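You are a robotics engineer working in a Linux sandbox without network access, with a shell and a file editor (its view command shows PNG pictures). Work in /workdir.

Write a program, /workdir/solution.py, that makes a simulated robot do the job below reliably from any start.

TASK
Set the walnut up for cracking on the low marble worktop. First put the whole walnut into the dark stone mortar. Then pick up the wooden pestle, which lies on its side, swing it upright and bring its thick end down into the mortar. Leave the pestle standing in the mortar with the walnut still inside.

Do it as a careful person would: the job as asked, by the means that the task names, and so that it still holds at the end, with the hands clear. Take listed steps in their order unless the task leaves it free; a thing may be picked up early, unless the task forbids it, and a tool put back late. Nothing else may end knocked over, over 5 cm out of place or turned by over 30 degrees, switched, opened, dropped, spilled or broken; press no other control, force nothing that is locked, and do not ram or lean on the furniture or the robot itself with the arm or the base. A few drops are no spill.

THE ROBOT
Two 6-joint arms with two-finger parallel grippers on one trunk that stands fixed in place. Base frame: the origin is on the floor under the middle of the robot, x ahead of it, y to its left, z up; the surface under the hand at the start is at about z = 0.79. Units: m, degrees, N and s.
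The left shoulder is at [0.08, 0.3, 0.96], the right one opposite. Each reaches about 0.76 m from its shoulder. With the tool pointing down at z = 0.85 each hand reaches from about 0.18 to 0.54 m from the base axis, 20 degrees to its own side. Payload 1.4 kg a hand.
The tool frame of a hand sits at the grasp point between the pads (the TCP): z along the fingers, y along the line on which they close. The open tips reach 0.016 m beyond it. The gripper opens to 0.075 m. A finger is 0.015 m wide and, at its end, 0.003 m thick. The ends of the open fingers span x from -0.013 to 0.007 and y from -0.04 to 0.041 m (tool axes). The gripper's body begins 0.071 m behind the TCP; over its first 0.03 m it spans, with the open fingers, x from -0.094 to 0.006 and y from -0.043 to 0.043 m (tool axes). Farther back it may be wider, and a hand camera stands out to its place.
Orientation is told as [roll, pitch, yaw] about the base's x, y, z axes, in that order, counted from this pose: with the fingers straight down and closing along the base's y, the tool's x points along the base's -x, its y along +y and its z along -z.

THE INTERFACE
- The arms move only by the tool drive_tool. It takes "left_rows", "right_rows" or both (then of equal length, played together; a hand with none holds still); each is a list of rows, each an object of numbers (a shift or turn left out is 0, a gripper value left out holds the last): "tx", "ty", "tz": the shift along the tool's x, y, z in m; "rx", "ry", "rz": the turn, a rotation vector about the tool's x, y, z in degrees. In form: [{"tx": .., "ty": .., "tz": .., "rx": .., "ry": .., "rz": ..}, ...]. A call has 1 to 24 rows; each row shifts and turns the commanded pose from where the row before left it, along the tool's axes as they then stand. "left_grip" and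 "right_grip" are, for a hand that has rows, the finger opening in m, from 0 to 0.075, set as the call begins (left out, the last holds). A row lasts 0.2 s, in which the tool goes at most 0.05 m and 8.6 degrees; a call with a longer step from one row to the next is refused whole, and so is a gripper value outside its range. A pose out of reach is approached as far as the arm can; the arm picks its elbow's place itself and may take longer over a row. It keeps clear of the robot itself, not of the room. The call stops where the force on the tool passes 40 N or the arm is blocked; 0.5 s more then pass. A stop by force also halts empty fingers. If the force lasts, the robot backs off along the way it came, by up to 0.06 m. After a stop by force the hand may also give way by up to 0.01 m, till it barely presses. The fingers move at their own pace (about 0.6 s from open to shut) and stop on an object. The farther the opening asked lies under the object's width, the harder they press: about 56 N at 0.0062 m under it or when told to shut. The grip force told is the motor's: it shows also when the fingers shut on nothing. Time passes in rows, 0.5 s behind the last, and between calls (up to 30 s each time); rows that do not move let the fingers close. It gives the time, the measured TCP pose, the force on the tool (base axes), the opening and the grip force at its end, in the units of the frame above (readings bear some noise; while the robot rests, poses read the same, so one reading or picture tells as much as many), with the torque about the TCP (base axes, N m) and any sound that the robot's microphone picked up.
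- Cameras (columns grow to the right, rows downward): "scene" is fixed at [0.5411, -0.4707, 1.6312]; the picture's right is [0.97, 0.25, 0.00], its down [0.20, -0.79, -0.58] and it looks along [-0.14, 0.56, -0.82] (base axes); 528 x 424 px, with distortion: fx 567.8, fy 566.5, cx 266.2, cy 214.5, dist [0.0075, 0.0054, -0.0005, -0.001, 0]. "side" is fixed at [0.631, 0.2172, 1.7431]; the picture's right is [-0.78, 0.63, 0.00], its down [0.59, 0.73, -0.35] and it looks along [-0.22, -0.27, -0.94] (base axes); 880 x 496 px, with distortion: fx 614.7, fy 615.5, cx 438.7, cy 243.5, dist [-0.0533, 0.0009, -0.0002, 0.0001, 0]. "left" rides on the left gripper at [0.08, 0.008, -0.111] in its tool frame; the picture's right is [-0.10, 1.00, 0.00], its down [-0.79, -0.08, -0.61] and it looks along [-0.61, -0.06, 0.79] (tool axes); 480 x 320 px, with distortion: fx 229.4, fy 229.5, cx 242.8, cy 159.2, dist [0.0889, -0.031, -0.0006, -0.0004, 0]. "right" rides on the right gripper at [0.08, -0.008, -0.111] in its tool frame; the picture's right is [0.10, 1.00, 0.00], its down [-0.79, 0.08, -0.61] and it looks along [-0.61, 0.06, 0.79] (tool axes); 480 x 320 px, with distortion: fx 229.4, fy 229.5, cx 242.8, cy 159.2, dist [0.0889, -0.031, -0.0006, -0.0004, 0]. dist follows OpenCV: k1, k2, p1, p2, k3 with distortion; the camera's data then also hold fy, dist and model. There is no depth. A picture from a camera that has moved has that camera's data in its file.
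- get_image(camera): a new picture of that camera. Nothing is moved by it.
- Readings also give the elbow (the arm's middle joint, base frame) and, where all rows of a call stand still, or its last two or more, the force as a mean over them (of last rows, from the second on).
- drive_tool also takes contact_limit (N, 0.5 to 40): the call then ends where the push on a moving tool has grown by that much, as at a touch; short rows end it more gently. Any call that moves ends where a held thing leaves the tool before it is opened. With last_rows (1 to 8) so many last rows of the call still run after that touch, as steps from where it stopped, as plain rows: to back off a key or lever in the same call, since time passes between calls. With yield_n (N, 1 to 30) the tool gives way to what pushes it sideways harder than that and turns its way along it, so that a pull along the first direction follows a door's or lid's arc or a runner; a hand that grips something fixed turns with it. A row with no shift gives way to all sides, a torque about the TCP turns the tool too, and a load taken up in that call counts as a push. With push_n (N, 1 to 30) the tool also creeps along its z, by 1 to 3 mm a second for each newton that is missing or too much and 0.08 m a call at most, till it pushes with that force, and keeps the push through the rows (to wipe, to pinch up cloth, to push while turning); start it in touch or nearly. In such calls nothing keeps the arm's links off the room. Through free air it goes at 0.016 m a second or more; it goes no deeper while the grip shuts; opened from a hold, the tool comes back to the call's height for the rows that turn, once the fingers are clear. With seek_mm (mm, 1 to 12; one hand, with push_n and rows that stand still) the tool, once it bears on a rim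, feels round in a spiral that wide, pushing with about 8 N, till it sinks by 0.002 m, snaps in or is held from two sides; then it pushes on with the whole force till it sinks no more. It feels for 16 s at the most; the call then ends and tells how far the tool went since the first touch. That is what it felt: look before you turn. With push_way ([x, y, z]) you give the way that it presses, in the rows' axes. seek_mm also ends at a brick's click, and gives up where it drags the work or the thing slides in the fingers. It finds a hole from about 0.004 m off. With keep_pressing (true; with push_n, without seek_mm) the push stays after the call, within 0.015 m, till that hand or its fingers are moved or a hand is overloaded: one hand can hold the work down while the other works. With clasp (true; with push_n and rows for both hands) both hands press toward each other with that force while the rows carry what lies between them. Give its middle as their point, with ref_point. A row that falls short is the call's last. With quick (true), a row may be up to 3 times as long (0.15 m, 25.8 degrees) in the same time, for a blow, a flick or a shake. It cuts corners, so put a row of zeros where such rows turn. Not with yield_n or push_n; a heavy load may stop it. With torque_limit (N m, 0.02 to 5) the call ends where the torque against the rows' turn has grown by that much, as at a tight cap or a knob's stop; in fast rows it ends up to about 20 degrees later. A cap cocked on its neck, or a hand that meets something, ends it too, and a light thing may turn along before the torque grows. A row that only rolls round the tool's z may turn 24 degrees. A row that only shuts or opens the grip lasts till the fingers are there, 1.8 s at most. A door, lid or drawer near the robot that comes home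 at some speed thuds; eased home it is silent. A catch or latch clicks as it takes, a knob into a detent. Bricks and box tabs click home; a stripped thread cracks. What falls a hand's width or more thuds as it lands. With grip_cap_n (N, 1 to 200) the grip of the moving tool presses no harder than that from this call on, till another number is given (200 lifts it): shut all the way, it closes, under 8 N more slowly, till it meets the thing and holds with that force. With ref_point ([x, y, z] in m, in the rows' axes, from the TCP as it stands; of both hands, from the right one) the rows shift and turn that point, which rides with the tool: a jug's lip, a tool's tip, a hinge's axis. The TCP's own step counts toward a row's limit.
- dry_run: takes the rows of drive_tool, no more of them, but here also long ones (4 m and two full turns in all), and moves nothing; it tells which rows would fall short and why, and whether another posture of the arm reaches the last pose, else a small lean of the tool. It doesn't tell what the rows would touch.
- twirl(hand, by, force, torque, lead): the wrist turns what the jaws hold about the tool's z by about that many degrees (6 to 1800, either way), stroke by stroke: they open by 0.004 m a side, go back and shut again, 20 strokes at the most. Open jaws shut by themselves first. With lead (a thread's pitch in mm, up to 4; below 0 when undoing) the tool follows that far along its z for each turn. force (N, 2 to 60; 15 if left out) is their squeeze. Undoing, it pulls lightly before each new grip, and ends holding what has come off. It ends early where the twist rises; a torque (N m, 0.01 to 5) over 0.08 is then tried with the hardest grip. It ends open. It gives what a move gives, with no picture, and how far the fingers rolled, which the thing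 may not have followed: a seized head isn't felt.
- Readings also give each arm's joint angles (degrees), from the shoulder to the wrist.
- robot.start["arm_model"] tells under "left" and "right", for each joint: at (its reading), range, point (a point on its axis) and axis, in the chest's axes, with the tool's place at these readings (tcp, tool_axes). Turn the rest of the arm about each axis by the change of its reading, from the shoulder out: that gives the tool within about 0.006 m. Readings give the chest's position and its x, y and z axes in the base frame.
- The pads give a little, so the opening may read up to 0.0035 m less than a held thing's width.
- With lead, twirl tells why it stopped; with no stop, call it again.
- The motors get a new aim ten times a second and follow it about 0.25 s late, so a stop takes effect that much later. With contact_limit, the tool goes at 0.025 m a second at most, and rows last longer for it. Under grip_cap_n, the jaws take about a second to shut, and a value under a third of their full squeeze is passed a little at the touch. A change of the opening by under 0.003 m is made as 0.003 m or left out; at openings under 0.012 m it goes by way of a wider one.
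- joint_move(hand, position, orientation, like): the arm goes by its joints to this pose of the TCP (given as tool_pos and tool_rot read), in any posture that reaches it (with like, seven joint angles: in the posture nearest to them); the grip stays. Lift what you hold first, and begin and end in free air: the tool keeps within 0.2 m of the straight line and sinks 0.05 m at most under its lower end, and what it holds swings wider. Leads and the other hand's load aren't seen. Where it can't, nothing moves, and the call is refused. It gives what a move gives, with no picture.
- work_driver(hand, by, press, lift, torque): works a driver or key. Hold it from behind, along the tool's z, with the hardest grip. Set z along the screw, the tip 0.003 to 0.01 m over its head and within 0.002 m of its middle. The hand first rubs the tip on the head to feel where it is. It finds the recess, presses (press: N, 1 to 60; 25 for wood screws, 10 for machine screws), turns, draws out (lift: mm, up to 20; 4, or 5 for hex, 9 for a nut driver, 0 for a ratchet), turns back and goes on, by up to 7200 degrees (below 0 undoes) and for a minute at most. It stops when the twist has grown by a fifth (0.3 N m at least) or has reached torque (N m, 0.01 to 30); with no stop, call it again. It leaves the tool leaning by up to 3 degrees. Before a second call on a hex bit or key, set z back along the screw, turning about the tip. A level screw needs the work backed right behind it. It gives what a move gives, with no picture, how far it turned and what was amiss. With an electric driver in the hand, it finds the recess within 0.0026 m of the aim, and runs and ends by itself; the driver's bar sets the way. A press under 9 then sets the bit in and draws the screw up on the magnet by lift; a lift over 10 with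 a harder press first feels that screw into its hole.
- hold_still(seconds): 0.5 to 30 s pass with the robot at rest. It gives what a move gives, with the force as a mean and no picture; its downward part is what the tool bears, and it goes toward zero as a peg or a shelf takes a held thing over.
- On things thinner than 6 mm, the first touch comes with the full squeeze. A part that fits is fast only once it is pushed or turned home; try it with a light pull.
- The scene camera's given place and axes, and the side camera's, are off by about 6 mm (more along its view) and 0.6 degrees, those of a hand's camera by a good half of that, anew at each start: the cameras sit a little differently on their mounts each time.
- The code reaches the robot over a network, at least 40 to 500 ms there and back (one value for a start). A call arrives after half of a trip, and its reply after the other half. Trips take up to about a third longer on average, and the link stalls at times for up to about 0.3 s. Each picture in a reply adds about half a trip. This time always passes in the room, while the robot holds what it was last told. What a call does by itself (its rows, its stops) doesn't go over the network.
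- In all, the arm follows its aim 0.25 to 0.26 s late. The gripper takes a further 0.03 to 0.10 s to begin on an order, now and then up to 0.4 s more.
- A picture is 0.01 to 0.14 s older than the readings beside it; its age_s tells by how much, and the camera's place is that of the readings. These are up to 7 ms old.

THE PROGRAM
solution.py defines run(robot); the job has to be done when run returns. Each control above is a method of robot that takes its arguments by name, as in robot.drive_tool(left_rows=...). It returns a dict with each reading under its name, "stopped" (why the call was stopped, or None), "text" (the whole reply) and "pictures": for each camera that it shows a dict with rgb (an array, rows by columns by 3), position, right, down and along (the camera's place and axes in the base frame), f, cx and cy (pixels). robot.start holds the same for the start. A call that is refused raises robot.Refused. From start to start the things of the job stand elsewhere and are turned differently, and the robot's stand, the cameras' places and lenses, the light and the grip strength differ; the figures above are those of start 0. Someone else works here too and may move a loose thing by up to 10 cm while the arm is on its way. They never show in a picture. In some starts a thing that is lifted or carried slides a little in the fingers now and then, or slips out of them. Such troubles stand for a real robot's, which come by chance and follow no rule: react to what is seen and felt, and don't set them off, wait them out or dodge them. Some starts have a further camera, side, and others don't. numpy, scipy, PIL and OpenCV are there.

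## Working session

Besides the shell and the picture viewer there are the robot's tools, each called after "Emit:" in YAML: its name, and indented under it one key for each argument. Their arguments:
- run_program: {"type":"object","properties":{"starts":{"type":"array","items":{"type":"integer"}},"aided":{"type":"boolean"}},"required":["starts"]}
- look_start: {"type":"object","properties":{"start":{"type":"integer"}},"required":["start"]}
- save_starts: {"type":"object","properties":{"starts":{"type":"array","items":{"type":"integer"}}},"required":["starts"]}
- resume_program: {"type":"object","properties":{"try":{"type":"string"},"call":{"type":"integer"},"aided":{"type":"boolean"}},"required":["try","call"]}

Start 0 reads:
t: 0.0
left_tool_pos: [0.3972, 0.3026, 0.886]
left_tool_rot: [0.3, -0.1, 0.0]
left_ft_force: [0.1, 0.8, -0.9]
left_ft_torque: [0.02, 0.0, -0.04]
left_finger_gap: 0.0749
left_gripper_force: 0.1
left_joint angles: [-0.3, 26.6, 0.0, 93.1, 60.1, 90.3, -0.2]
left_elbow: [0.1981, 0.301, 1.196]
right_tool_pos: [0.3983, -0.3002, 0.8845]
right_tool_rot: [0.4, -0.3, 0.1]
right_ft_force: [0.1, -0.4, 0.6]
right_ft_torque: [0.04, 0.0, 0.0]
right_finger_gap: 0.0749
right_gripper_force: 0.1
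right_joint angles: [-0.2, 26.8, 0.0, 93.2, 59.7, 89.6, -0.3]
right_elbow: [0.1991, -0.2999, 1.1961]
chest position: [0.0001, -0.0002, 0.9598]
chest axes: [[1.0, 0.0, 0.0], [0.0, 1.0, 0.0], [0.0, 0.0, 1.0]]
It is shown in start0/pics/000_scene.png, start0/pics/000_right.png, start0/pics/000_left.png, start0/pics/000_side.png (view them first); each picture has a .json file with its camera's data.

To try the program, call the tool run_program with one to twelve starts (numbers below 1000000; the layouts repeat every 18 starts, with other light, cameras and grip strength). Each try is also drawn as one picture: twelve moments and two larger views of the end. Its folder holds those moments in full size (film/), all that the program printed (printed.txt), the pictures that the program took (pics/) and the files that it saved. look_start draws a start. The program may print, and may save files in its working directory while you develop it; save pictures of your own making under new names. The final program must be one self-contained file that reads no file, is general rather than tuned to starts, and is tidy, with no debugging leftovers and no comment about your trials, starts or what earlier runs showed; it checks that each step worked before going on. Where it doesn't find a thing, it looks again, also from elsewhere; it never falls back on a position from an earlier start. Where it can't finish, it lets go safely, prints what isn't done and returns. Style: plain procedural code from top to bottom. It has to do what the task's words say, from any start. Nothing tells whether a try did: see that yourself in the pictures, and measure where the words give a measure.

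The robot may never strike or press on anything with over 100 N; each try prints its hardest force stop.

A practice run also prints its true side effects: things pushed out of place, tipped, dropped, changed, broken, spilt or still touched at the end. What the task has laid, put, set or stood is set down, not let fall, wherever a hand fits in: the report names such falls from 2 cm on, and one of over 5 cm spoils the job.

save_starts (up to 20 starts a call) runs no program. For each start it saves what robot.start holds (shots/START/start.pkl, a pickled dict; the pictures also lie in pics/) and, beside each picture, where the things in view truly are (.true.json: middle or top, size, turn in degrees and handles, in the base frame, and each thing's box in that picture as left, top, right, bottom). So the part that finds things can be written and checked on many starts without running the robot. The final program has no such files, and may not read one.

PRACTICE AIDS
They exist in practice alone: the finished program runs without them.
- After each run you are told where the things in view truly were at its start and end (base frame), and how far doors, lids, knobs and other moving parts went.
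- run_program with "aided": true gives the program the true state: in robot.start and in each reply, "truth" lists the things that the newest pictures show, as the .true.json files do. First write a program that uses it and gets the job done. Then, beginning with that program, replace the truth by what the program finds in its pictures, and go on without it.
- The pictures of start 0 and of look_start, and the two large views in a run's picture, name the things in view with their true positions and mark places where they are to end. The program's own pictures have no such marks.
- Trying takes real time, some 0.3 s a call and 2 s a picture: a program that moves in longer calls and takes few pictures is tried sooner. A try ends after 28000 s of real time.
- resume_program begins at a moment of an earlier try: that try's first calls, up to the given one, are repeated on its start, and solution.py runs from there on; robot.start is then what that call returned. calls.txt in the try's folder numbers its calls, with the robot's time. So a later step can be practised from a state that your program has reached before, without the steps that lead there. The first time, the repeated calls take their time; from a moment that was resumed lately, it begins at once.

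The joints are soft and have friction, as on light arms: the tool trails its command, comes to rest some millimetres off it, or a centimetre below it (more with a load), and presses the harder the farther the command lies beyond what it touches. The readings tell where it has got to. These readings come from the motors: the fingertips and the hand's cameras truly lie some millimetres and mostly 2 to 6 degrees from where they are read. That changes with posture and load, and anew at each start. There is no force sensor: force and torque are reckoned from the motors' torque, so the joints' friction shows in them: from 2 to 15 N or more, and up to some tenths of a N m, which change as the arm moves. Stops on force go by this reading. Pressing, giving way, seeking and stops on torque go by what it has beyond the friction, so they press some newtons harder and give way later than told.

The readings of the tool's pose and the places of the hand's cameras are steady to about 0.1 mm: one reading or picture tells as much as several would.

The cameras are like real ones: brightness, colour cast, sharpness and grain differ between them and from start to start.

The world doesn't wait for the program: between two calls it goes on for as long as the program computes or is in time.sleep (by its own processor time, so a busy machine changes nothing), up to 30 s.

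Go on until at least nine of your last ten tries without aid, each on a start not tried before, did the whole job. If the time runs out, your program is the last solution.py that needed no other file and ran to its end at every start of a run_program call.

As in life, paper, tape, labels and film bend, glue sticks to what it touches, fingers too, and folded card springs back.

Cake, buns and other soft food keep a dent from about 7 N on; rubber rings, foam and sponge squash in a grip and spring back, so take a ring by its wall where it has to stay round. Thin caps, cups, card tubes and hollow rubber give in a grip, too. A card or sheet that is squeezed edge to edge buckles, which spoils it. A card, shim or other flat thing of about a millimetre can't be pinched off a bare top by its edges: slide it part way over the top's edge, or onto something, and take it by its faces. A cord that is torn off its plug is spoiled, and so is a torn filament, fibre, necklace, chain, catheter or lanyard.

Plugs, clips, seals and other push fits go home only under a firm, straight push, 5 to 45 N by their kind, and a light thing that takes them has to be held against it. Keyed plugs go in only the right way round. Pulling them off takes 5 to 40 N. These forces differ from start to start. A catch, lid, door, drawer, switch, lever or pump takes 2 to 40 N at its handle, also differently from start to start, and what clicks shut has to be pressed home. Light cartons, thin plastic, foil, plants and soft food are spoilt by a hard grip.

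```bash
cd /workdir && ls -laR . | head -50 && cat start0/pics/*.json; nproc; python3 -c "import cv2, scipy, numpy; print(cv2.__version__, scipy.__version__, numpy.__version__)"
```

```text
.:
total 16
drwxr-xr-x  4 agent agent 4096 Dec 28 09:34 .
drwxr-xr-x 22 root  root  4096 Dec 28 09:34 ..
drwxr-xr-x  2 agent agent 4096 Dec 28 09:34 pics
drwxr-xr-x  3 agent agent 4096 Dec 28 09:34 start0

./pics:
total 8
drwxr-xr-x 2 agent agent 4096 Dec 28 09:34 .
drwxr-xr-x 4 agent agent 4096 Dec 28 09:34 ..

./start0:
total 12
drwxr-xr-x 3 agent agent 4096 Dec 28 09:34 .
drwxr-xr-x 4 agent agent 4096 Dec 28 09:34 ..
drwxr-xr-x 2 agent agent 4096 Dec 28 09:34 pics

./start0/pics:
total 1292
drwxr-xr-x 2 agent agent   4096 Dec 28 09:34 .
drwxr-xr-x 3 agent agent   4096 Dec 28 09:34 ..
-rw-r--r-- 1 agent agent    274 Jan  1  1970 000_left.json
-rw-r--r-- 1 agent agent 175893 Jan  1  1970 000_left.png
-rw-r--r-- 1 agent agent    277 Jan  1  1970 000_right.json
-rw-r--r-- 1 agent agent 215414 Jan  1  1970 000_right.png
-rw-r--r-- 1 agent agent    276 Jan  1  1970 000_scene.json
-rw-r--r-- 1 agent agent 309723 Jan  1  1970 000_scene.png
-rw-r--r-- 1 agent agent    276 Jan  1  1970 000_side.json
-rw-r--r-- 1 agent agent 593140 Jan  1  1970 000_side.png
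{"position": [0.3172, 0.31, 0.9963], "right": [0.0947, 0.9955, 0.0082], "down": [0.7865, -0.08, 0.6124], "along": [0.6103, -0.0516, -0.7905], "f": 229.4, "cx": 242.8, "cy": 159.2, "fy": 229.5, "dist": [0.0889, -0.031, -0.0006, -0.0004, 0], "model": "radial", "age_s": 0.018}{"position": [0.3174, -0.3092, 0.9943], "right": [-0.1011, 0.9948, 0.0086], "down": [0.784, 0.0742, 0.6163], "along": [0.6124, 0.0691, -0.7875], "f": 229.4, "cx": 242.8, "cy": 159.2, "fy": 229.5, "dist": [0.0889, -0.031, -0.0006, -0.0004, 0], "model": "radial", "age_s": 0.029}{"position": [0.5411, -0.4707, 1.6312], "right": [0.9688, 0.2478, 0.0], "down": [0.2025, -0.7916, -0.5765], "along": [-0.1429, 0.5585, -0.8171], "f": 567.8, "cx": 266.2, "cy": 214.5, "fy": 566.5, "dist": [0.0075, 0.0054, -0.0005, -0.001, 0], "model": "radial", "age_s": 0.094}{"position": [0.631, 0.2172, 1.7431], "right": [-0.7806, 0.6251, 0.0], "down": [0.5853, 0.7308, -0.3513], "along": [-0.2196, -0.2742, -0.9363], "f": 614.7, "cx": 438.7, "cy": 243.5, "fy": 615.5, "dist": [-0.0533, 0.0009, -0.0002, 0.0001, 0], "model": "radial", "age_s": 0.083}2
4.12.0 1.16.1 2.3.5
```

View /workdir/start0/pics/000_scene.png

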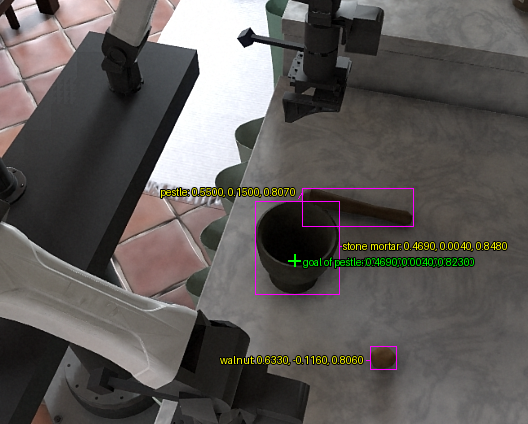

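View /workdir/start0/pics/000_side.png

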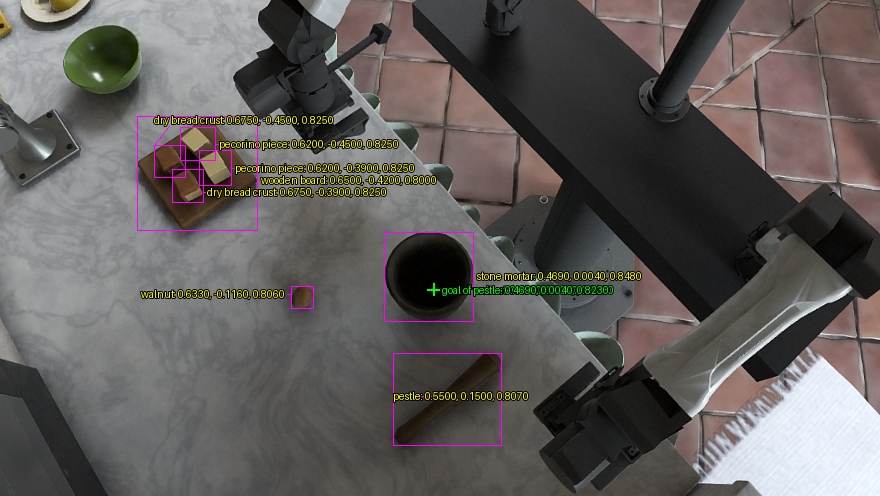

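View /workdir/start0/pics/000_left.png

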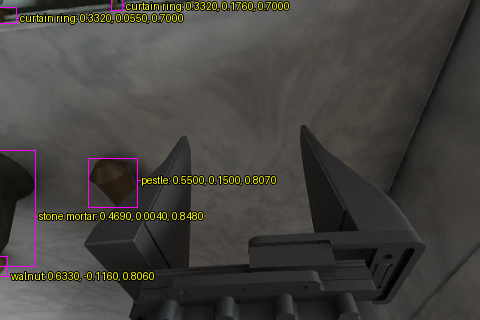

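View /workdir/start0/pics/000_right.png

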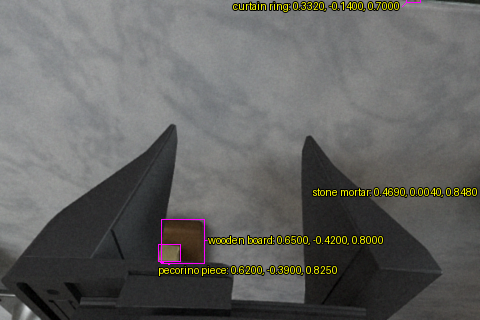

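Emit:
save_starts:
  starts: [0,1,2,3,4,5,6,7,8,9,10,11,12,13,14,15,16,17]

```text
shots/0: start.pkl, pics/000_scene.true.json, pics/000_right.true.json, pics/000_left.true.json, pics/000_side.true.json
shots/1: start.pkl, pics/000_scene.true.json, pics/000_right.true.json, pics/000_left.true.json, pics/000_side.true.json
shots/2: start.pkl, pics/000_scene.true.json, pics/000_right.true.json, pics/000_left.true.json, pics/000_side.true.json
shots/3: start.pkl, pics/000_scene.true.json, pics/000_right.true.json, pics/000_left.true.json, pics/000_side.true.json
shots/4: start.pkl, pics/000_scene.true.json, pics/000_right.true.json, pics/000_left.true.json, pics/000_side.true.json
shots/5: start.pkl, pics/000_scene.true.json, pics/000_right.true.json, pics/000_left.true.json, pics/000_side.true.json
shots/6: start.pkl, pics/000_scene.true.json, pics/000_right.true.json, pics/000_left.true.json, pics/000_side.true.json
shots/7: start.pkl, pics/000_scene.true.json, pics/000_right.true.json, pics/000_left.true.json, pics/000_side.true.json
shots/8: start.pkl, pics/000_scene.true.json, pics/000_right.true.json, pics/000_left.true.json, pics/000_side.true.json
shots/9: start.pkl, pics/000_scene.true.json, pics/000_right.true.json, pics/000_left.true.json, pics/000_side.true.json
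shots/10: start.pkl, pics/000_scene.true.json, pics/000_right.true.json, pics/000_left.true.json, pics/000_side.true.json
shots/11: start.pkl, pics/000_scene.true.json, pics/000_right.true.json, pics/000_left.true.json, pics/000_side.true.json
shots/12: start.pkl, pics/000_scene.true.json, pics/000_right.true.json, pics/000_left.true.json, pics/000_side.true.json
shots/13: start.pkl, pics/000_scene.true.json, pics/000_right.true.json, pics/000_left.true.json, pics/000_side.true.json
shots/14: start.pkl, pics/000_scene.true.json, pics/000_right.true.json, pics/000_left.true.json, pics/000_side.true.json
shots/15: start.pkl, pics/000_scene.true.json, pics/000_right.true.json, pics/000_left.true.json, pics/000_side.true.json
shots/16: start.pkl, pics/000_scene.true.json, pics/000_right.true.json, pics/000_left.true.json, pics/000_side.true.json
shots/17: start.pkl, pics/000_scene.true.json, pics/000_right.true.json, pics/000_left.true.json, pics/000_side.true.json
```

```bash
cd /workdir && ls shots/0 shots/0/pics; cat shots/0/pics/000_side.true.json; echo; python3 -c "
import pickle
s=pickle.load(open('shots/0/start.pkl','rb'))
for k,v in s.items():
    if k=='pictures':
        for c,p in v.items(): print(c,{a:(b.shape if hasattr(b,'shape') and b.ndim==3 else b) for a,b in p.items()})
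    else: print(k,repr(v))
"
```

```text
shots/0:
pics
start.pkl

shots/0/pics:
000_left.json
000_left.png
000_left.true.json
000_right.json
000_right.png
000_right.true.json
000_scene.json
000_scene.png
000_scene.true.json
000_side.json
000_side.png
000_side.true.json
{"time_s": 0.0, "things": [{"name": "walnut", "centre": [0.633, -0.116, 0.806], "size": [0.035, 0.03, 0.031], "yaw": 31.0, "tilt": 0, "foot_top_z": [0.79, 0.821], "box": [291, 286, 313, 308]}, {"name": "stone mortar", "centre": [0.469, 0.004, 0.848], "size": [0.128, 0.122, 0.116], "yaw": -8.0, "tilt": 0, "foot_top_z": [0.79, 0.906], "box": [384, 232, 473, 321]}, {"name": "pestle", "centre": [0.55, 0.15, 0.807], "size": [0.038, 0.038, 0.195], "yaw": 0.0, "tilt": 92, "foot_top_z": [0.785, 0.828], "box": [393, 353, 501, 445]}, {"name": "curtain ring", "centre": [0.332, 0.176, 0.7], "moves": "slides", "axis": [0.0, 1.0, 0.0], "now": 0.0, "shut_open": [0.0, 0.159]}, {"name": "pecorino piece", "centre": [0.62, -0.39, 0.825], "size": [0.04, 0.032, 0.03], "yaw": -96.0, "tilt": 0, "foot_top_z": [0.81, 0.84], "box": [199, 150, 231, 185]}, {"name": "curtain ring", "centre": [0.332, -0.14, 0.7], "moves": "slides", "axis": [0.0, 1.0, 0.0], "now": 0.0, "shut_open": [0.0, 0.399]}, {"name": "pecorino piece", "centre": [0.62, -0.45, 0.825], "size": [0.04, 0.032, 0.03], "yaw": -82.0, "tilt": 0, "foot_top_z": [0.81, 0.84], "box": [180, 127, 215, 160]}, {"name": "wooden board", "centre": [0.65, -0.42, 0.8], "size": [0.16, 0.15, 0.02], "yaw": -90.0, "tilt": 0, "foot_top_z": [0.79, 0.81], "box": [137, 116, 257, 230]}, {"name": "dry bread crust", "centre": [0.675, -0.39, 0.825], "size": [0.04, 0.032, 0.03], "yaw": -98.0, "tilt": 0, "foot_top_z": [0.81, 0.84], "box": [172, 169, 203, 202]}, {"name": "curtain ring", "centre": [0.332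, 0.055, 0.7], "moves": "slides", "axis": [0.0, 1.0, 0.0], "now": 0.0, "shut_open": [0.0, 0.239]}, {"name": "dry bread crust", "centre": [0.675, -0.45, 0.825], "size": [0.04, 0.032, 0.03], "yaw": -95.0, "tilt": 0, "foot_top_z": [0.81, 0.84], "box": [154, 145, 185, 177]}]}
stopped None
text 't: 0.0\nleft_tool_pos: [0.3972, 0.3026, 0.886]\nleft_tool_rot: [0.3, -0.1, 0.0]\nleft_ft_force: [0.1, 0.8, -0.9]\nleft_ft_torque: [0.02, 0.0, -0.04]\nleft_finger_gap: 0.0749\nleft_gripper_force: 0.1\nleft_joint angles: [-0.3, 26.6, 0.0, 93.1, 60.1, 90.3, -0.2]\nleft_elbow: [0.1981, 0.301, 1.196]\nright_tool_pos: [0.3983, -0.3002, 0.8845]\nright_tool_rot: [0.4, -0.3, 0.1]\nright_ft_force: [0.1, -0.4, 0.6]\nright_ft_torque: [0.04, 0.0, 0.0]\nright_finger_gap: 0.0749\nright_gripper_force: 0.1\nright_joint angles: [-0.2, 26.8, 0.0, 93.2, 59.7, 89.6, -0.3]\nright_elbow: [0.1991, -0.2999, 1.1961]\nchest position: [0.0001, -0.0002, 0.9598]\nchest axes: [[1.0, 0.0, 0.0], [0.0, 1.0, 0.0], [0.0, 0.0, 1.0]]'
t 0.0
left_tool_pos [0.3972, 0.3026, 0.886]
left_tool_rot [0.3, -0.1, 0.0]
left_ft_force [0.1, 0.8, -0.9]
left_ft_torque [0.02, 0.0, -0.04]
left_finger_gap 0.0749
left_gripper_force 0.1
left_joint angles [-0.3, 26.6, 0.0, 93.1, 60.1, 90.3, -0.2]
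left_elbow [0.1981, 0.301, 1.196]
right_tool_pos [0.3983, -0.3002, 0.8845]
right_tool_rot [0.4, -0.3, 0.1]
right_ft_force [0.1, -0.4, 0.6]
right_ft_torque [0.04, 0.0, 0.0]
right_finger_gap 0.0749
right_gripper_force 0.1
right_joint angles [-0.2, 26.8, 0.0, 93.2, 59.7, 89.6, -0.3]
right_elbow [0.1991, -0.2999, 1.1961]
chest position [0.0001, -0.0002, 0.9598]
chest axes [[1.0, 0.0, 0.0], [0.0, 1.0, 0.0], [0.0, 0.0, 1.0]]
scene {'position': array([ 0.5411, -0.4707,  1.6312]), 'right': array([0.9688, 0.2478, 0.    ]), 'down': array([ 0.2025, -0.7916, -0.5765]), 'along': array([-0.1429,  0.5585, -0.8171]), 'f': 567.8, 'cx': 266.2, 'cy': 214.5, 'fy': 566.5, 'dist': array([ 0.0075,  0.0054, -0.0005, -0.001 ,  0.    ]), 'model': 'radial', 'age_s': 0.094, 'rgb': (424, 528, 3)}
right {'position': array([ 0.3174, -0.3092,  0.9943]), 'right': array([-0.1011,  0.9948,  0.0086]), 'down': array([0.784 , 0.0742, 0.6163]), 'along': array([ 0.6124,  0.0691, -0.7875]), 'f': 229.4, 'cx': 242.8, 'cy': 159.2, 'fy': 229.5, 'dist': array([ 0.0889, -0.031 , -0.0006, -0.0004,  0.    ]), 'model': 'radial', 'age_s': 0.029, 'rgb': (320, 480, 3)}
left {'position': array([0.3172, 0.31  , 0.9963]), 'right': array([0.0947, 0.9955, 0.0082]), 'down': array([ 0.7865, -0.08  ,  0.6124]), 'along': array([ 0.6103, -0.0516, -0.7905]), 'f': 229.4, 'cx': 242.8, 'cy': 159.2, 'fy': 229.5, 'dist': array([ 0.0889, -0.031 , -0.0006, -0.0004,  0.    ]), 'model': 'radial', 'age_s': 0.018, 'rgb': (320, 480, 3)}
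side {'position': array([0.631 , 0.2172, 1.7431]), 'right': array([-0.7806,  0.6251,  0.    ]), 'down': array([ 0.5853,  0.7308, -0.3513]), 'along': array([-0.2196, -0.2742, -0.9363]), 'f': 614.7, 'cx': 438.7, 'cy': 243.5, 'fy': 615.5, 'dist': array([-0.0533,  0.0009, -0.0002,  0.0001,  0.    ]), 'model': 'radial', 'age_s': 0.083, 'rgb': (496, 880, 3)}
arm_model {'left': {'at': [-0.27, 26.63, 0.0, 93.14, 60.13, 90.34, -0.24], 'range': [[-148.0, 173.0], [-88.0, 118.0], [0.0, 0.0], [2.0, 175.0], [-88.0, 88.0], [2.0, 178.0], [-118.0, 118.0]], 'point': [[0.06, 0.3, -0.0409], [0.08, 0.3001, 0.0], [0.08, 0.3001, 0.0], [0.1983, 0.3006, 0.236], [0.4408, 0.3017, 0.1664], [0.4804, 0.3019, 0.0925], [0.441, 0.302, 0.0571]], 'axis': [[0.0, 0.0, -1.0], [-0.0046, 1.0, 0.0], [0.0, 0.0, 0.0], [-0.0046, 1.0, 0.0], [-0.0046, 1.0, 0.0], [1.0, 0.0046, 0.0017], [-0.0017, -0.0059, 1.0]], 'slides': [False, False, False, False, False, False, False], 'tcp': [0.3972, 0.3027, -0.0739], 'tool_axes': [[-1.0, -0.0004, -0.0017], [-0.0004, 1.0, 0.0059], [0.0017, 0.0059, -1.0]]}, 'right': {'at': [-0.22, 26.78, 0.0, 93.24, 59.71, 89.6, -0.31], 'range': [[-148.0, 173.0], [-88.0, 118.0], [0.0, 0.0], [2.0, 175.0], [-88.0, 88.0], [2.0, 178.0], [-118.0, 118.0]], 'point': [[0.06, -0.3, -0.0409], [0.08, -0.3001, 0.0], [0.08, -0.3001, 0.0], [0.1989, -0.3005, 0.2357], [0.4411, -0.3014, 0.1651], [0.4809, -0.3016, 0.0913], [0.4416, -0.3012, 0.0558]], 'axis': [[0.0, 0.0, 1.0], [0.0038, 1.0, 0.0], [0.0, 0.0, 0.0], [0.0038, 1.0, 0.0], [0.0038, 1.0, 0.0], [-1.0, 0.0038, -0.0049], [0.0049, 0.007, -1.0]], 'slides': [False, False, False, False, False, False, False], 'tcp': [0.3983, -0.3004, -0.0754], 'tool_axes': [[-1.0, -0.0017, -0.0049], [-0.0017, 1.0, 0.007], [0.0049, 0.007, -1.0]]}}
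```

```bash
cd /workdir && python3 -c "
import json,glob,pickle
for i in range(18):
    s=pickle.load(open(f'shots/{i}/start.pkl','rb'))
    T={}
    for f in glob.glob(f'shots/{i}/pics/*.true.json'):
        d=json.load(open(f))
        for t in (d if isinstance(d,list) else d.get('things',d)):
            T[t['name']]=t
    print(i, list(s['pictures']), s['left_tool_pos'], s['right_tool_pos'], s['chest position'])
    for n,t in T.items():
        if 'ring' in n: continue
        print('   ',{k:v for k,v in t.items() if k!='box'})
"
```

```text
0 ['scene', 'right', 'left', 'side'] [0.3972, 0.3026, 0.886] [0.3983, -0.3002, 0.8845] [0.0001, -0.0002, 0.9598]
    {'name': 'walnut', 'centre': [0.633, -0.116, 0.806], 'size': [0.035, 0.03, 0.031], 'yaw': 31.0, 'tilt': 0, 'foot_top_z': [0.79, 0.821]}
    {'name': 'stone mortar', 'centre': [0.469, 0.004, 0.848], 'size': [0.128, 0.122, 0.116], 'yaw': -8.0, 'tilt': 0, 'foot_top_z': [0.79, 0.906]}
    {'name': 'pestle', 'centre': [0.55, 0.15, 0.807], 'size': [0.038, 0.038, 0.195], 'yaw': 0.0, 'tilt': 92, 'foot_top_z': [0.785, 0.828]}
    {'name': 'pecorino piece', 'centre': [0.62, -0.45, 0.825], 'size': [0.04, 0.032, 0.03], 'yaw': -82.0, 'tilt': 0, 'foot_top_z': [0.81, 0.84]}
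    {'name': 'wooden board', 'centre': [0.65, -0.42, 0.8], 'size': [0.16, 0.15, 0.02], 'yaw': -90.0, 'tilt': 0, 'foot_top_z': [0.79, 0.81]}
    {'name': 'dry bread crust', 'centre': [0.675, -0.45, 0.825], 'size': [0.04, 0.032, 0.03], 'yaw': -95.0, 'tilt': 0, 'foot_top_z': [0.81, 0.84]}
1 ['scene', 'right', 'left', 'side'] [0.3973, 0.2998, 0.8854] [0.3975, -0.2994, 0.8843] [0.0001, -0.0001, 0.96]
    {'name': 'walnut', 'centre': [0.649, -0.169, 0.806], 'size': [0.035, 0.03, 0.031], 'yaw': 45.0, 'tilt': 0, 'foot_top_z': [0.79, 0.821]}
    {'name': 'stone mortar', 'centre': [0.67, -0.04, 0.848], 'size': [0.128, 0.122, 0.116], 'yaw': -70.0, 'tilt': 0, 'foot_top_z': [0.79, 0.906]}
    {'name': 'pestle', 'centre': [0.6, 0.15, 0.807], 'size': [0.038, 0.038, 0.195], 'yaw': 0.0, 'tilt': 92, 'foot_top_z': [0.785, 0.828]}
    {'name': 'pecorino piece', 'centre': [0.67, -0.45, 0.825], 'size': [0.04, 0.032, 0.03], 'yaw': -82.0, 'tilt': 0, 'foot_top_z': [0.81, 0.84]}
    {'name': 'wooden board', 'centre': [0.7, -0.42, 0.8], 'size': [0.16, 0.15, 0.02], 'yaw': -90.0, 'tilt': 0, 'foot_top_z': [0.79, 0.81]}
    {'name': 'dry bread crust', 'centre': [0.725, -0.39, 0.825], 'size': [0.04, 0.032, 0.03], 'yaw': -98.0, 'tilt': 0, 'foot_top_z': [0.81, 0.84]}
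2 ['scene', 'right', 'left', 'side'] [0.3954, 0.3001, 0.8913] [0.3976, -0.3029, 0.8845] [0.0001, -0.0002, 0.9602]
    {'name': 'walnut', 'centre': [0.612, -0.102, 0.806], 'size': [0.035, 0.03, 0.031], 'yaw': 3.0, 'tilt': 0, 'foot_top_z': [0.79, 0.821]}
    {'name': 'stone mortar', 'centre': [0.441, -0.042, 0.848], 'size': [0.128, 0.122, 0.116], 'yaw': 165.0, 'tilt': 0, 'foot_top_z': [0.79, 0.906]}
    {'name': 'pestle', 'centre': [0.55, 0.15, 0.807], 'size': [0.038, 0.038, 0.195], 'yaw': 0.0, 'tilt': 92, 'foot_top_z': [0.785, 0.828]}
    {'name': 'pecorino piece', 'centre': [0.62, -0.45, 0.825], 'size': [0.04, 0.032, 0.03], 'yaw': -82.0, 'tilt': 0, 'foot_top_z': [0.81, 0.84]}
    {'name': 'wooden board', 'centre': [0.65, -0.42, 0.8], 'size': [0.16, 0.15, 0.02], 'yaw': -90.0, 'tilt': 0, 'foot_top_z': [0.79, 0.81]}
    {'name': 'dry bread crust', 'centre': [0.675, -0.45, 0.825], 'size': [0.04, 0.032, 0.03], 'yaw': -95.0, 'tilt': 0, 'foot_top_z': [0.81, 0.84]}
3 ['scene', 'right', 'left', 'side'] [0.3987, 0.3, 0.8856] [0.3972, -0.3029, 0.8844] [-0.0, -0.0001, 0.9601]
    {'name': 'walnut', 'centre': [0.405, -0.116, 0.806], 'size': [0.035, 0.03, 0.031], 'yaw': 111.0, 'tilt': 0, 'foot_top_z': [0.79, 0.821]}
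    {'name': 'stone mortar', 'centre': [0.609, -0.066, 0.848], 'size': [0.128, 0.122, 0.116], 'yaw': -49.0, 'tilt': 0, 'foot_top_z': [0.79, 0.906]}
    {'name': 'pestle', 'centre': [0.55, 0.15, 0.807], 'size': [0.038, 0.038, 0.195], 'yaw': 0.0, 'tilt': 92, 'foot_top_z': [0.785, 0.828]}
    {'name': 'pecorino piece', 'centre': [0.62, -0.45, 0.825], 'size': [0.04, 0.032, 0.03], 'yaw': -82.0, 'tilt': 0, 'foot_top_z': [0.81, 0.84]}
    {'name': 'wooden board', 'centre': [0.65, -0.42, 0.8], 'size': [0.16, 0.15, 0.02], 'yaw': -90.0, 'tilt': 0, 'foot_top_z': [0.79, 0.81]}
    {'name': 'dry bread crust', 'centre': [0.675, -0.45, 0.825], 'size': [0.04, 0.032, 0.03], 'yaw': -95.0, 'tilt': 0, 'foot_top_z': [0.81, 0.84]}
4 ['scene', 'right', 'left', 'side'] [0.3967, 0.3006, 0.8857] [0.3979, -0.3001, 0.8847] [-0.0, 0.0001, 0.9602]
    {'name': 'walnut', 'centre': [0.459, -0.133, 0.806], 'size': [0.035, 0.03, 0.031], 'yaw': -49.0, 'tilt': 0, 'foot_top_z': [0.79, 0.821]}
    {'name': 'stone mortar', 'centre': [0.755, 0.024, 0.848], 'size': [0.128, 0.122, 0.116], 'yaw': -95.0, 'tilt': 0, 'foot_top_z': [0.79, 0.906]}
    {'name': 'pestle', 'centre': [0.6, 0.2, 0.807], 'size': [0.038, 0.038, 0.195], 'yaw': 0.0, 'tilt': 92, 'foot_top_z': [0.785, 0.828]}
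    {'name': 'pecorino piece', 'centre': [0.67, -0.4, 0.825], 'size': [0.04, 0.032, 0.03], 'yaw': -82.0, 'tilt': 0, 'foot_top_z': [0.81, 0.84]}
    {'name': 'wooden board', 'centre': [0.7, -0.37, 0.8], 'size': [0.16, 0.15, 0.02], 'yaw': -90.0, 'tilt': 0, 'foot_top_z': [0.79, 0.81]}
    {'name': 'dry bread crust', 'centre': [0.725, -0.4, 0.825], 'size': [0.04, 0.032, 0.03], 'yaw': -95.0, 'tilt': 0, 'foot_top_z': [0.81, 0.84]}
5 ['scene', 'right', 'left', 'side'] [0.3967, 0.302, 0.8845] [0.3984, -0.3024, 0.8837] [-0.0001, 0.0, 0.96]
    {'name': 'walnut', 'centre': [0.408, -0.176, 0.806], 'size': [0.035, 0.03, 0.031], 'yaw': 10.0, 'tilt': 0, 'foot_top_z': [0.79, 0.821]}
    {'name': 'stone mortar', 'centre': [0.616, -0.031, 0.848], 'size': [0.128, 0.122, 0.116], 'yaw': -144.0, 'tilt': 0, 'foot_top_z': [0.79, 0.906]}
    {'name': 'pestle', 'centre': [0.5, 0.1, 0.807], 'size': [0.038, 0.038, 0.195], 'yaw': 0.0, 'tilt': 92, 'foot_top_z': [0.785, 0.828]}
    {'name': 'pecorino piece', 'centre': [0.57, -0.5, 0.825], 'size': [0.04, 0.032, 0.03], 'yaw': -82.0, 'tilt': 0, 'foot_top_z': [0.81, 0.84]}
    {'name': 'dry bread crust', 'centre': [0.625, -0.5, 0.825], 'size': [0.04, 0.032, 0.03], 'yaw': -95.0, 'tilt': 0, 'foot_top_z': [0.81, 0.84]}
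    {'name': 'wooden board', 'centre': [0.6, -0.47, 0.8], 'size': [0.16, 0.15, 0.02], 'yaw': -90.0, 'tilt': 0, 'foot_top_z': [0.79, 0.81]}
6 ['scene', 'right', 'left', 'side'] [0.3969, 0.2994, 0.8849] [0.3955, -0.2997, 0.8845] [0.0, 0.0002, 0.96]
    {'name': 'walnut', 'centre': [0.602, -0.191, 0.806], 'size': [0.035, 0.03, 0.031], 'yaw': 150.0, 'tilt': 0, 'foot_top_z': [0.79, 0.821]}
    {'name': 'stone mortar', 'centre': [0.645, 0.003, 0.848], 'size': [0.128, 0.122, 0.116], 'yaw': 144.0, 'tilt': 0, 'foot_top_z': [0.79, 0.906]}
    {'name': 'pestle', 'centre': [0.55, 0.2, 0.807], 'size': [0.038, 0.038, 0.195], 'yaw': 0.0, 'tilt': 92, 'foot_top_z': [0.785, 0.828]}
    {'name': 'pecorino piece', 'centre': [0.62, -0.4, 0.825], 'size': [0.04, 0.032, 0.03], 'yaw': -82.0, 'tilt': 0, 'foot_top_z': [0.81, 0.84]}
    {'name': 'wooden board', 'centre': [0.65, -0.37, 0.8], 'size': [0.16, 0.15, 0.02], 'yaw': -90.0, 'tilt': 0, 'foot_top_z': [0.79, 0.81]}
    {'name': 'dry bread crust', 'centre': [0.675, -0.4, 0.825], 'size': [0.04, 0.032, 0.03], 'yaw': -95.0, 'tilt': 0, 'foot_top_z': [0.81, 0.84]}
    {'name': 'bowl', 'centre': [0.665, -0.65, 0.821], 'size': [0.14, 0.133, 0.061], 'yaw': 103.0, 'tilt': 0, 'foot_top_z': [0.79, 0.851]}
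7 ['scene', 'right', 'left', 'side'] [0.3991, 0.2992, 0.8855] [0.3982, -0.299, 0.8844] [0.0002, -0.0002, 0.9599]
    {'name': 'walnut', 'centre': [0.47, -0.072, 0.806], 'size': [0.035, 0.03, 0.031], 'yaw': 14.0, 'tilt': 0, 'foot_top_z': [0.79, 0.821]}
    {'name': 'stone mortar', 'centre': [0.655, -0.034, 0.848], 'size': [0.128, 0.122, 0.116], 'yaw': -162.0, 'tilt': 0, 'foot_top_z': [0.79, 0.906]}
    {'name': 'pestle', 'centre': [0.6, 0.15, 0.807], 'size': [0.038, 0.038, 0.195], 'yaw': 0.0, 'tilt': 92, 'foot_top_z': [0.785, 0.828]}
    {'name': 'pecorino piece', 'centre': [0.67, -0.45, 0.825], 'size': [0.04, 0.032, 0.03], 'yaw': -82.0, 'tilt': 0, 'foot_top_z': [0.81, 0.84]}
    {'name': 'wooden board', 'centre': [0.7, -0.42, 0.8], 'size': [0.16, 0.15, 0.02], 'yaw': -90.0, 'tilt': 0, 'foot_top_z': [0.79, 0.81]}
    {'name': 'dry bread crust', 'centre': [0.725, -0.39, 0.825], 'size': [0.04, 0.032, 0.03], 'yaw': -98.0, 'tilt': 0, 'foot_top_z': [0.81, 0.84]}
8 ['scene', 'right', 'left', 'side'] [0.398, 0.2998, 0.8843] [0.3975, -0.2999, 0.8842] [-0.0, -0.0, 0.9601]
    {'name': 'walnut', 'centre': [0.443, -0.266, 0.806], 'size': [0.035, 0.03, 0.031], 'yaw': -55.0, 'tilt': 0, 'foot_top_z': [0.79, 0.821]}
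    {'name': 'stone mortar', 'centre': [0.472, -0.039, 0.848], 'size': [0.128, 0.122, 0.116], 'yaw': 103.0, 'tilt': 0, 'foot_top_z': [0.79, 0.906]}
    {'name': 'pestle', 'centre': [0.55, 0.1, 0.807], 'size': [0.038, 0.038, 0.195], 'yaw': 0.0, 'tilt': 92, 'foot_top_z': [0.785, 0.828]}
    {'name': 'pecorino piece', 'centre': [0.62, -0.5, 0.825], 'size': [0.04, 0.032, 0.03], 'yaw': -82.0, 'tilt': 0, 'foot_top_z': [0.81, 0.84]}
    {'name': 'wooden board', 'centre': [0.65, -0.47, 0.8], 'size': [0.16, 0.15, 0.02], 'yaw': -90.0, 'tilt': 0, 'foot_top_z': [0.79, 0.81]}
    {'name': 'dry bread crust', 'centre': [0.675, -0.5, 0.825], 'size': [0.04, 0.032, 0.03], 'yaw': -95.0, 'tilt': 0, 'foot_top_z': [0.81, 0.84]}
9 ['scene', 'right', 'left', 'side'] [0.3981, 0.3012, 0.8844] [0.3968, -0.3026, 0.8845] [0.0, 0.0, 0.9598]
    {'name': 'walnut', 'centre': [0.486, -0.223, 0.806], 'size': [0.035, 0.03, 0.031], 'yaw': -131.0, 'tilt': 0, 'foot_top_z': [0.79, 0.821]}
    {'name': 'stone mortar', 'centre': [0.463, -0.109, 0.848], 'size': [0.128, 0.122, 0.116], 'yaw': 11.0, 'tilt': 0, 'foot_top_z': [0.79, 0.906]}
    {'name': 'pestle', 'centre': [0.5, 0.1, 0.807], 'size': [0.038, 0.038, 0.195], 'yaw': 0.0, 'tilt': 92, 'foot_top_z': [0.785, 0.828]}
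    {'name': 'pecorino piece', 'centre': [0.57, -0.5, 0.825], 'size': [0.04, 0.032, 0.03], 'yaw': -82.0, 'tilt': 0, 'foot_top_z': [0.81, 0.84]}
    {'name': 'wooden board', 'centre': [0.6, -0.47, 0.8], 'size': [0.16, 0.15, 0.02], 'yaw': -90.0, 'tilt': 0, 'foot_top_z': [0.79, 0.81]}
    {'name': 'dry bread crust', 'centre': [0.625, -0.5, 0.825], 'size': [0.04, 0.032, 0.03], 'yaw': -95.0, 'tilt': 0, 'foot_top_z': [0.81, 0.84]}
10 ['scene', 'right', 'left', 'side'] [0.3988, 0.2995, 0.8851] [0.3964, -0.2998, 0.8841] [0.0002, 0.0, 0.96]
    {'name': 'walnut', 'centre': [0.517, -0.13, 0.806], 'size': [0.035, 0.03, 0.031], 'yaw': 112.0, 'tilt': 0, 'foot_top_z': [0.79, 0.821]}
    {'name': 'stone mortar', 'centre': [0.685, -0.109, 0.848], 'size': [0.128, 0.122, 0.116], 'yaw': -86.0, 'tilt': 0, 'foot_top_z': [0.79, 0.906]}
    {'name': 'pestle', 'centre': [0.6, 0.2, 0.807], 'size': [0.038, 0.038, 0.195], 'yaw': 0.0, 'tilt': 92, 'foot_top_z': [0.785, 0.828]}
    {'name': 'pecorino piece', 'centre': [0.67, -0.4, 0.825], 'size': [0.04, 0.032, 0.03], 'yaw': -82.0, 'tilt': 0, 'foot_top_z': [0.81, 0.84]}
    {'name': 'wooden board', 'centre': [0.7, -0.37, 0.8], 'size': [0.16, 0.15, 0.02], 'yaw': -90.0, 'tilt': 0, 'foot_top_z': [0.79, 0.81]}
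    {'name': 'dry bread crust', 'centre': [0.725, -0.4, 0.825], 'size': [0.04, 0.032, 0.03], 'yaw': -95.0, 'tilt': 0, 'foot_top_z': [0.81, 0.84]}
11 ['scene', 'right', 'left', 'side'] [0.3994, 0.2991, 0.8847] [0.397, -0.2996, 0.8841] [-0.0001, -0.0001, 0.9599]
    {'name': 'walnut', 'centre': [0.644, -0.238, 0.806], 'size': [0.035, 0.03, 0.031], 'yaw': -151.0, 'tilt': 0, 'foot_top_z': [0.79, 0.821]}
    {'name': 'stone mortar', 'centre': [0.685, -0.032, 0.848], 'size': [0.128, 0.122, 0.116], 'yaw': -156.0, 'tilt': 0, 'foot_top_z': [0.79, 0.906]}
    {'name': 'pestle', 'centre': [0.6, 0.1, 0.807], 'size': [0.038, 0.038, 0.195], 'yaw': 0.0, 'tilt': 92, 'foot_top_z': [0.785, 0.828]}
    {'name': 'pecorino piece', 'centre': [0.67, -0.5, 0.825], 'size': [0.04, 0.032, 0.03], 'yaw': -82.0, 'tilt': 0, 'foot_top_z': [0.81, 0.84]}
    {'name': 'wooden board', 'centre': [0.7, -0.47, 0.8], 'size': [0.16, 0.15, 0.02], 'yaw': -90.0, 'tilt': 0, 'foot_top_z': [0.79, 0.81]}
    {'name': 'dry bread crust', 'centre': [0.725, -0.5, 0.825], 'size': [0.04, 0.032, 0.03], 'yaw': -95.0, 'tilt': 0, 'foot_top_z': [0.81, 0.84]}
12 ['scene', 'right', 'left', 'side'] [0.3941, 0.3025, 0.8887] [0.3973, -0.2994, 0.8842] [0.0, 0.0001, 0.9601]
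    {'name': 'walnut', 'centre': [0.643, -0.239, 0.806], 'size': [0.035, 0.03, 0.031], 'yaw': 93.0, 'tilt': 0, 'foot_top_z': [0.79, 0.821]}
    {'name': 'stone mortar', 'centre': [0.7, -0.043, 0.848], 'size': [0.128, 0.122, 0.116], 'yaw': 94.0, 'tilt': 0, 'foot_top_z': [0.79, 0.906]}
    {'name': 'pestle', 'centre': [0.6, 0.1, 0.807], 'size': [0.038, 0.038, 0.195], 'yaw': 0.0, 'tilt': 92, 'foot_top_z': [0.785, 0.828]}
    {'name': 'pecorino piece', 'centre': [0.67, -0.5, 0.825], 'size': [0.04, 0.032, 0.03], 'yaw': -82.0, 'tilt': 0, 'foot_top_z': [0.81, 0.84]}
    {'name': 'wooden board', 'centre': [0.7, -0.47, 0.8], 'size': [0.16, 0.15, 0.02], 'yaw': -90.0, 'tilt': 0, 'foot_top_z': [0.79, 0.81]}
    {'name': 'dry bread crust', 'centre': [0.725, -0.5, 0.825], 'size': [0.04, 0.032, 0.03], 'yaw': -95.0, 'tilt': 0, 'foot_top_z': [0.81, 0.84]}
13 ['scene', 'right', 'left', 'side'] [0.3969, 0.3014, 0.8853] [0.3975, -0.3, 0.8846] [-0.0001, 0.0, 0.96]
    {'name': 'walnut', 'centre': [0.402, -0.163, 0.806], 'size': [0.035, 0.03, 0.031], 'yaw': -34.0, 'tilt': 0, 'foot_top_z': [0.79, 0.821]}
    {'name': 'stone mortar', 'centre': [0.616, -0.156, 0.848], 'size': [0.128, 0.122, 0.116], 'yaw': 157.0, 'tilt': 0, 'foot_top_z': [0.79, 0.906]}
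    {'name': 'pestle', 'centre': [0.55, 0.15, 0.807], 'size': [0.038, 0.038, 0.195], 'yaw': 0.0, 'tilt': 92, 'foot_top_z': [0.785, 0.828]}
    {'name': 'pecorino piece', 'centre': [0.62, -0.39, 0.825], 'size': [0.04, 0.032, 0.03], 'yaw': -96.0, 'tilt': 0, 'foot_top_z': [0.81, 0.84]}
    {'name': 'wooden board', 'centre': [0.65, -0.42, 0.8], 'size': [0.16, 0.15, 0.02], 'yaw': -90.0, 'tilt': 0, 'foot_top_z': [0.79, 0.81]}
    {'name': 'dry bread crust', 'centre': [0.675, -0.45, 0.825], 'size': [0.04, 0.032, 0.03], 'yaw': -95.0, 'tilt': 0, 'foot_top_z': [0.81, 0.84]}
14 ['scene', 'right', 'left', 'side'] [0.3974, 0.3008, 0.8852] [0.3963, -0.303, 0.8844] [0.0, -0.0, 0.96]
    {'name': 'walnut', 'centre': [0.464, -0.089, 0.806], 'size': [0.035, 0.03, 0.031], 'yaw': -96.0, 'tilt': 0, 'foot_top_z': [0.79, 0.821]}
    {'name': 'stone mortar', 'centre': [0.691, -0.006, 0.848], 'size': [0.128, 0.122, 0.116], 'yaw': -163.0, 'tilt': 0, 'foot_top_z': [0.79, 0.906]}
    {'name': 'pestle', 'centre': [0.6, 0.15, 0.807], 'size': [0.038, 0.038, 0.195], 'yaw': 0.0, 'tilt': 92, 'foot_top_z': [0.785, 0.828]}
    {'name': 'pecorino piece', 'centre': [0.67, -0.45, 0.825], 'size': [0.04, 0.032, 0.03], 'yaw': -82.0, 'tilt': 0, 'foot_top_z': [0.81, 0.84]}
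    {'name': 'wooden board', 'centre': [0.7, -0.42, 0.8], 'size': [0.16, 0.15, 0.02], 'yaw': -90.0, 'tilt': 0, 'foot_top_z': [0.79, 0.81]}
    {'name': 'dry bread crust', 'centre': [0.725, -0.39, 0.825], 'size': [0.04, 0.032, 0.03], 'yaw': -98.0, 'tilt': 0, 'foot_top_z': [0.81, 0.84]}
15 ['scene', 'right', 'left', 'side'] [0.3941, 0.3033, 0.8888] [0.3965, -0.3028, 0.8841] [-0.0002, -0.0001, 0.9601]
    {'name': 'walnut', 'centre': [0.512, -0.122, 0.806], 'size': [0.035, 0.03, 0.031], 'yaw': -107.0, 'tilt': 0, 'foot_top_z': [0.79, 0.821]}
    {'name': 'stone mortar', 'centre': [0.615, 0.023, 0.848], 'size': [0.128, 0.122, 0.116], 'yaw': 78.0, 'tilt': 0, 'foot_top_z': [0.79, 0.906]}
    {'name': 'pestle', 'centre': [0.55, 0.2, 0.807], 'size': [0.038, 0.038, 0.195], 'yaw': 0.0, 'tilt': 92, 'foot_top_z': [0.785, 0.828]}
    {'name': 'pecorino piece', 'centre': [0.62, -0.4, 0.825], 'size': [0.04, 0.032, 0.03], 'yaw': -82.0, 'tilt': 0, 'foot_top_z': [0.81, 0.84]}
    {'name': 'wooden board', 'centre': [0.65, -0.37, 0.8], 'size': [0.16, 0.15, 0.02], 'yaw': -90.0, 'tilt': 0, 'foot_top_z': [0.79, 0.81]}
    {'name': 'dry bread crust', 'centre': [0.675, -0.4, 0.825], 'size': [0.04, 0.032, 0.03], 'yaw': -95.0, 'tilt': 0, 'foot_top_z': [0.81, 0.84]}
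    {'name': 'bowl', 'centre': [0.665, -0.65, 0.821], 'size': [0.14, 0.133, 0.061], 'yaw': 103.0, 'tilt': 0, 'foot_top_z': [0.79, 0.851]}
16 ['scene', 'right', 'left', 'side'] [0.3979, 0.2997, 0.8859] [0.3974, -0.3005, 0.8847] [-0.0001, -0.0, 0.9601]
    {'name': 'walnut', 'centre': [0.38, -0.23, 0.806], 'size': [0.035, 0.03, 0.031], 'yaw': 82.0, 'tilt': 0, 'foot_top_z': [0.79, 0.821]}
    {'name': 'stone mortar', 'centre': [0.548, -0.171, 0.848], 'size': [0.128, 0.122, 0.116], 'yaw': -67.0, 'tilt': 0, 'foot_top_z': [0.79, 0.906]}
    {'name': 'pestle', 'centre': [0.5, 0.15, 0.807], 'size': [0.038, 0.038, 0.195], 'yaw': 0.0, 'tilt': 92, 'foot_top_z': [0.785, 0.828]}
    {'name': 'pecorino piece', 'centre': [0.57, -0.45, 0.825], 'size': [0.04, 0.032, 0.03], 'yaw': -82.0, 'tilt': 0, 'foot_top_z': [0.81, 0.84]}
    {'name': 'wooden board', 'centre': [0.6, -0.42, 0.8], 'size': [0.16, 0.15, 0.02], 'yaw': -90.0, 'tilt': 0, 'foot_top_z': [0.79, 0.81]}
    {'name': 'dry bread crust', 'centre': [0.625, -0.45, 0.825], 'size': [0.04, 0.032, 0.03], 'yaw': -95.0, 'tilt': 0, 'foot_top_z': [0.81, 0.84]}
17 ['scene', 'right', 'left', 'side'] [0.3972, 0.3003, 0.8863] [0.3983, -0.3004, 0.885] [-0.0, 0.0001, 0.9598]
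    {'name': 'walnut', 'centre': [0.595, -0.103, 0.806], 'size': [0.035, 0.03, 0.031], 'yaw': 146.0, 'tilt': 0, 'foot_top_z': [0.79, 0.821]}
    {'name': 'stone mortar', 'centre': [0.471, -0.015, 0.848], 'size': [0.128, 0.122, 0.116], 'yaw': -74.0, 'tilt': 0, 'foot_top_z': [0.79, 0.906]}
    {'name': 'pestle', 'centre': [0.55, 0.2, 0.807], 'size': [0.038, 0.038, 0.195], 'yaw': 0.0, 'tilt': 92, 'foot_top_z': [0.785, 0.828]}
    {'name': 'pecorino piece', 'centre': [0.62, -0.4, 0.825], 'size': [0.04, 0.032, 0.03], 'yaw': -82.0, 'tilt': 0, 'foot_top_z': [0.81, 0.84]}
    {'name': 'wooden board', 'centre': [0.65, -0.37, 0.8], 'size': [0.16, 0.15, 0.02], 'yaw': -90.0, 'tilt': 0, 'foot_top_z': [0.79, 0.81]}
    {'name': 'dry bread crust', 'centre': [0.675, -0.4, 0.825], 'size': [0.04, 0.032, 0.03], 'yaw': -95.0, 'tilt': 0, 'foot_top_z': [0.81, 0.84]}
    {'name': 'bowl', 'centre': [0.665, -0.65, 0.821], 'size': [0.14, 0.133, 0.061], 'yaw': 103.0, 'tilt': 0, 'foot_top_z': [0.79, 0.851]}
```

```bash
cd /workdir && mkdir -p dev && cat > dev/mont.py <<'E'
import cv2,numpy as np,sys
def mont(ims,cols,w=None):
    if w: ims=[cv2.resize(i,(w,int(i.shape[0]*w/i.shape[1])),interpolation=cv2.INTER_AREA if w<i.shape[1] else cv2.INTER_CUBIC) for i in ims]
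    H=max(i.shape[0] for i in ims);W=max(i.shape[1] for i in ims)
    rows=(len(ims)+cols-1)//cols
    o=np.zeros((rows*H,cols*W,3),np.uint8)
    for k,i in enumerate(ims):
        o[k//cols*H:k//cols*H+i.shape[0],k%cols*W:k%cols*W+i.shape[1]]=i
    return o
if __name__=='__main__':
    out,cols,w=sys.argv[1],int(sys.argv[2]),int(sys.argv[3])
    ims=[]
    for f in sys.argv[4:]:
        i=cv2.imread(f); cv2.putText(i,f[-28:],(3,14),0,0.5,(0,255,255),1); ims.append(i)
    cv2.imwrite(out,mont(ims,cols,w))
E
python3 dev/mont.py dev/a.png 3 528 $(for i in 0 1 2 3 4 5 6 7 8; do echo shots/$i/pics/000_scene.png; done)
python3 dev/mont.py dev/b.png 3 528 $(for i in 9 10 11 12 13 14 15 16 17; do echo shots/$i/pics/000_scene.png; done)
python3 dev/mont.py dev/c.png 3 600 $(for i in 0 1 2 3 4 5 6 7 8 9 10 11; do echo shots/$i/pics/000_side.png; done)
```

```text
(no output)
```

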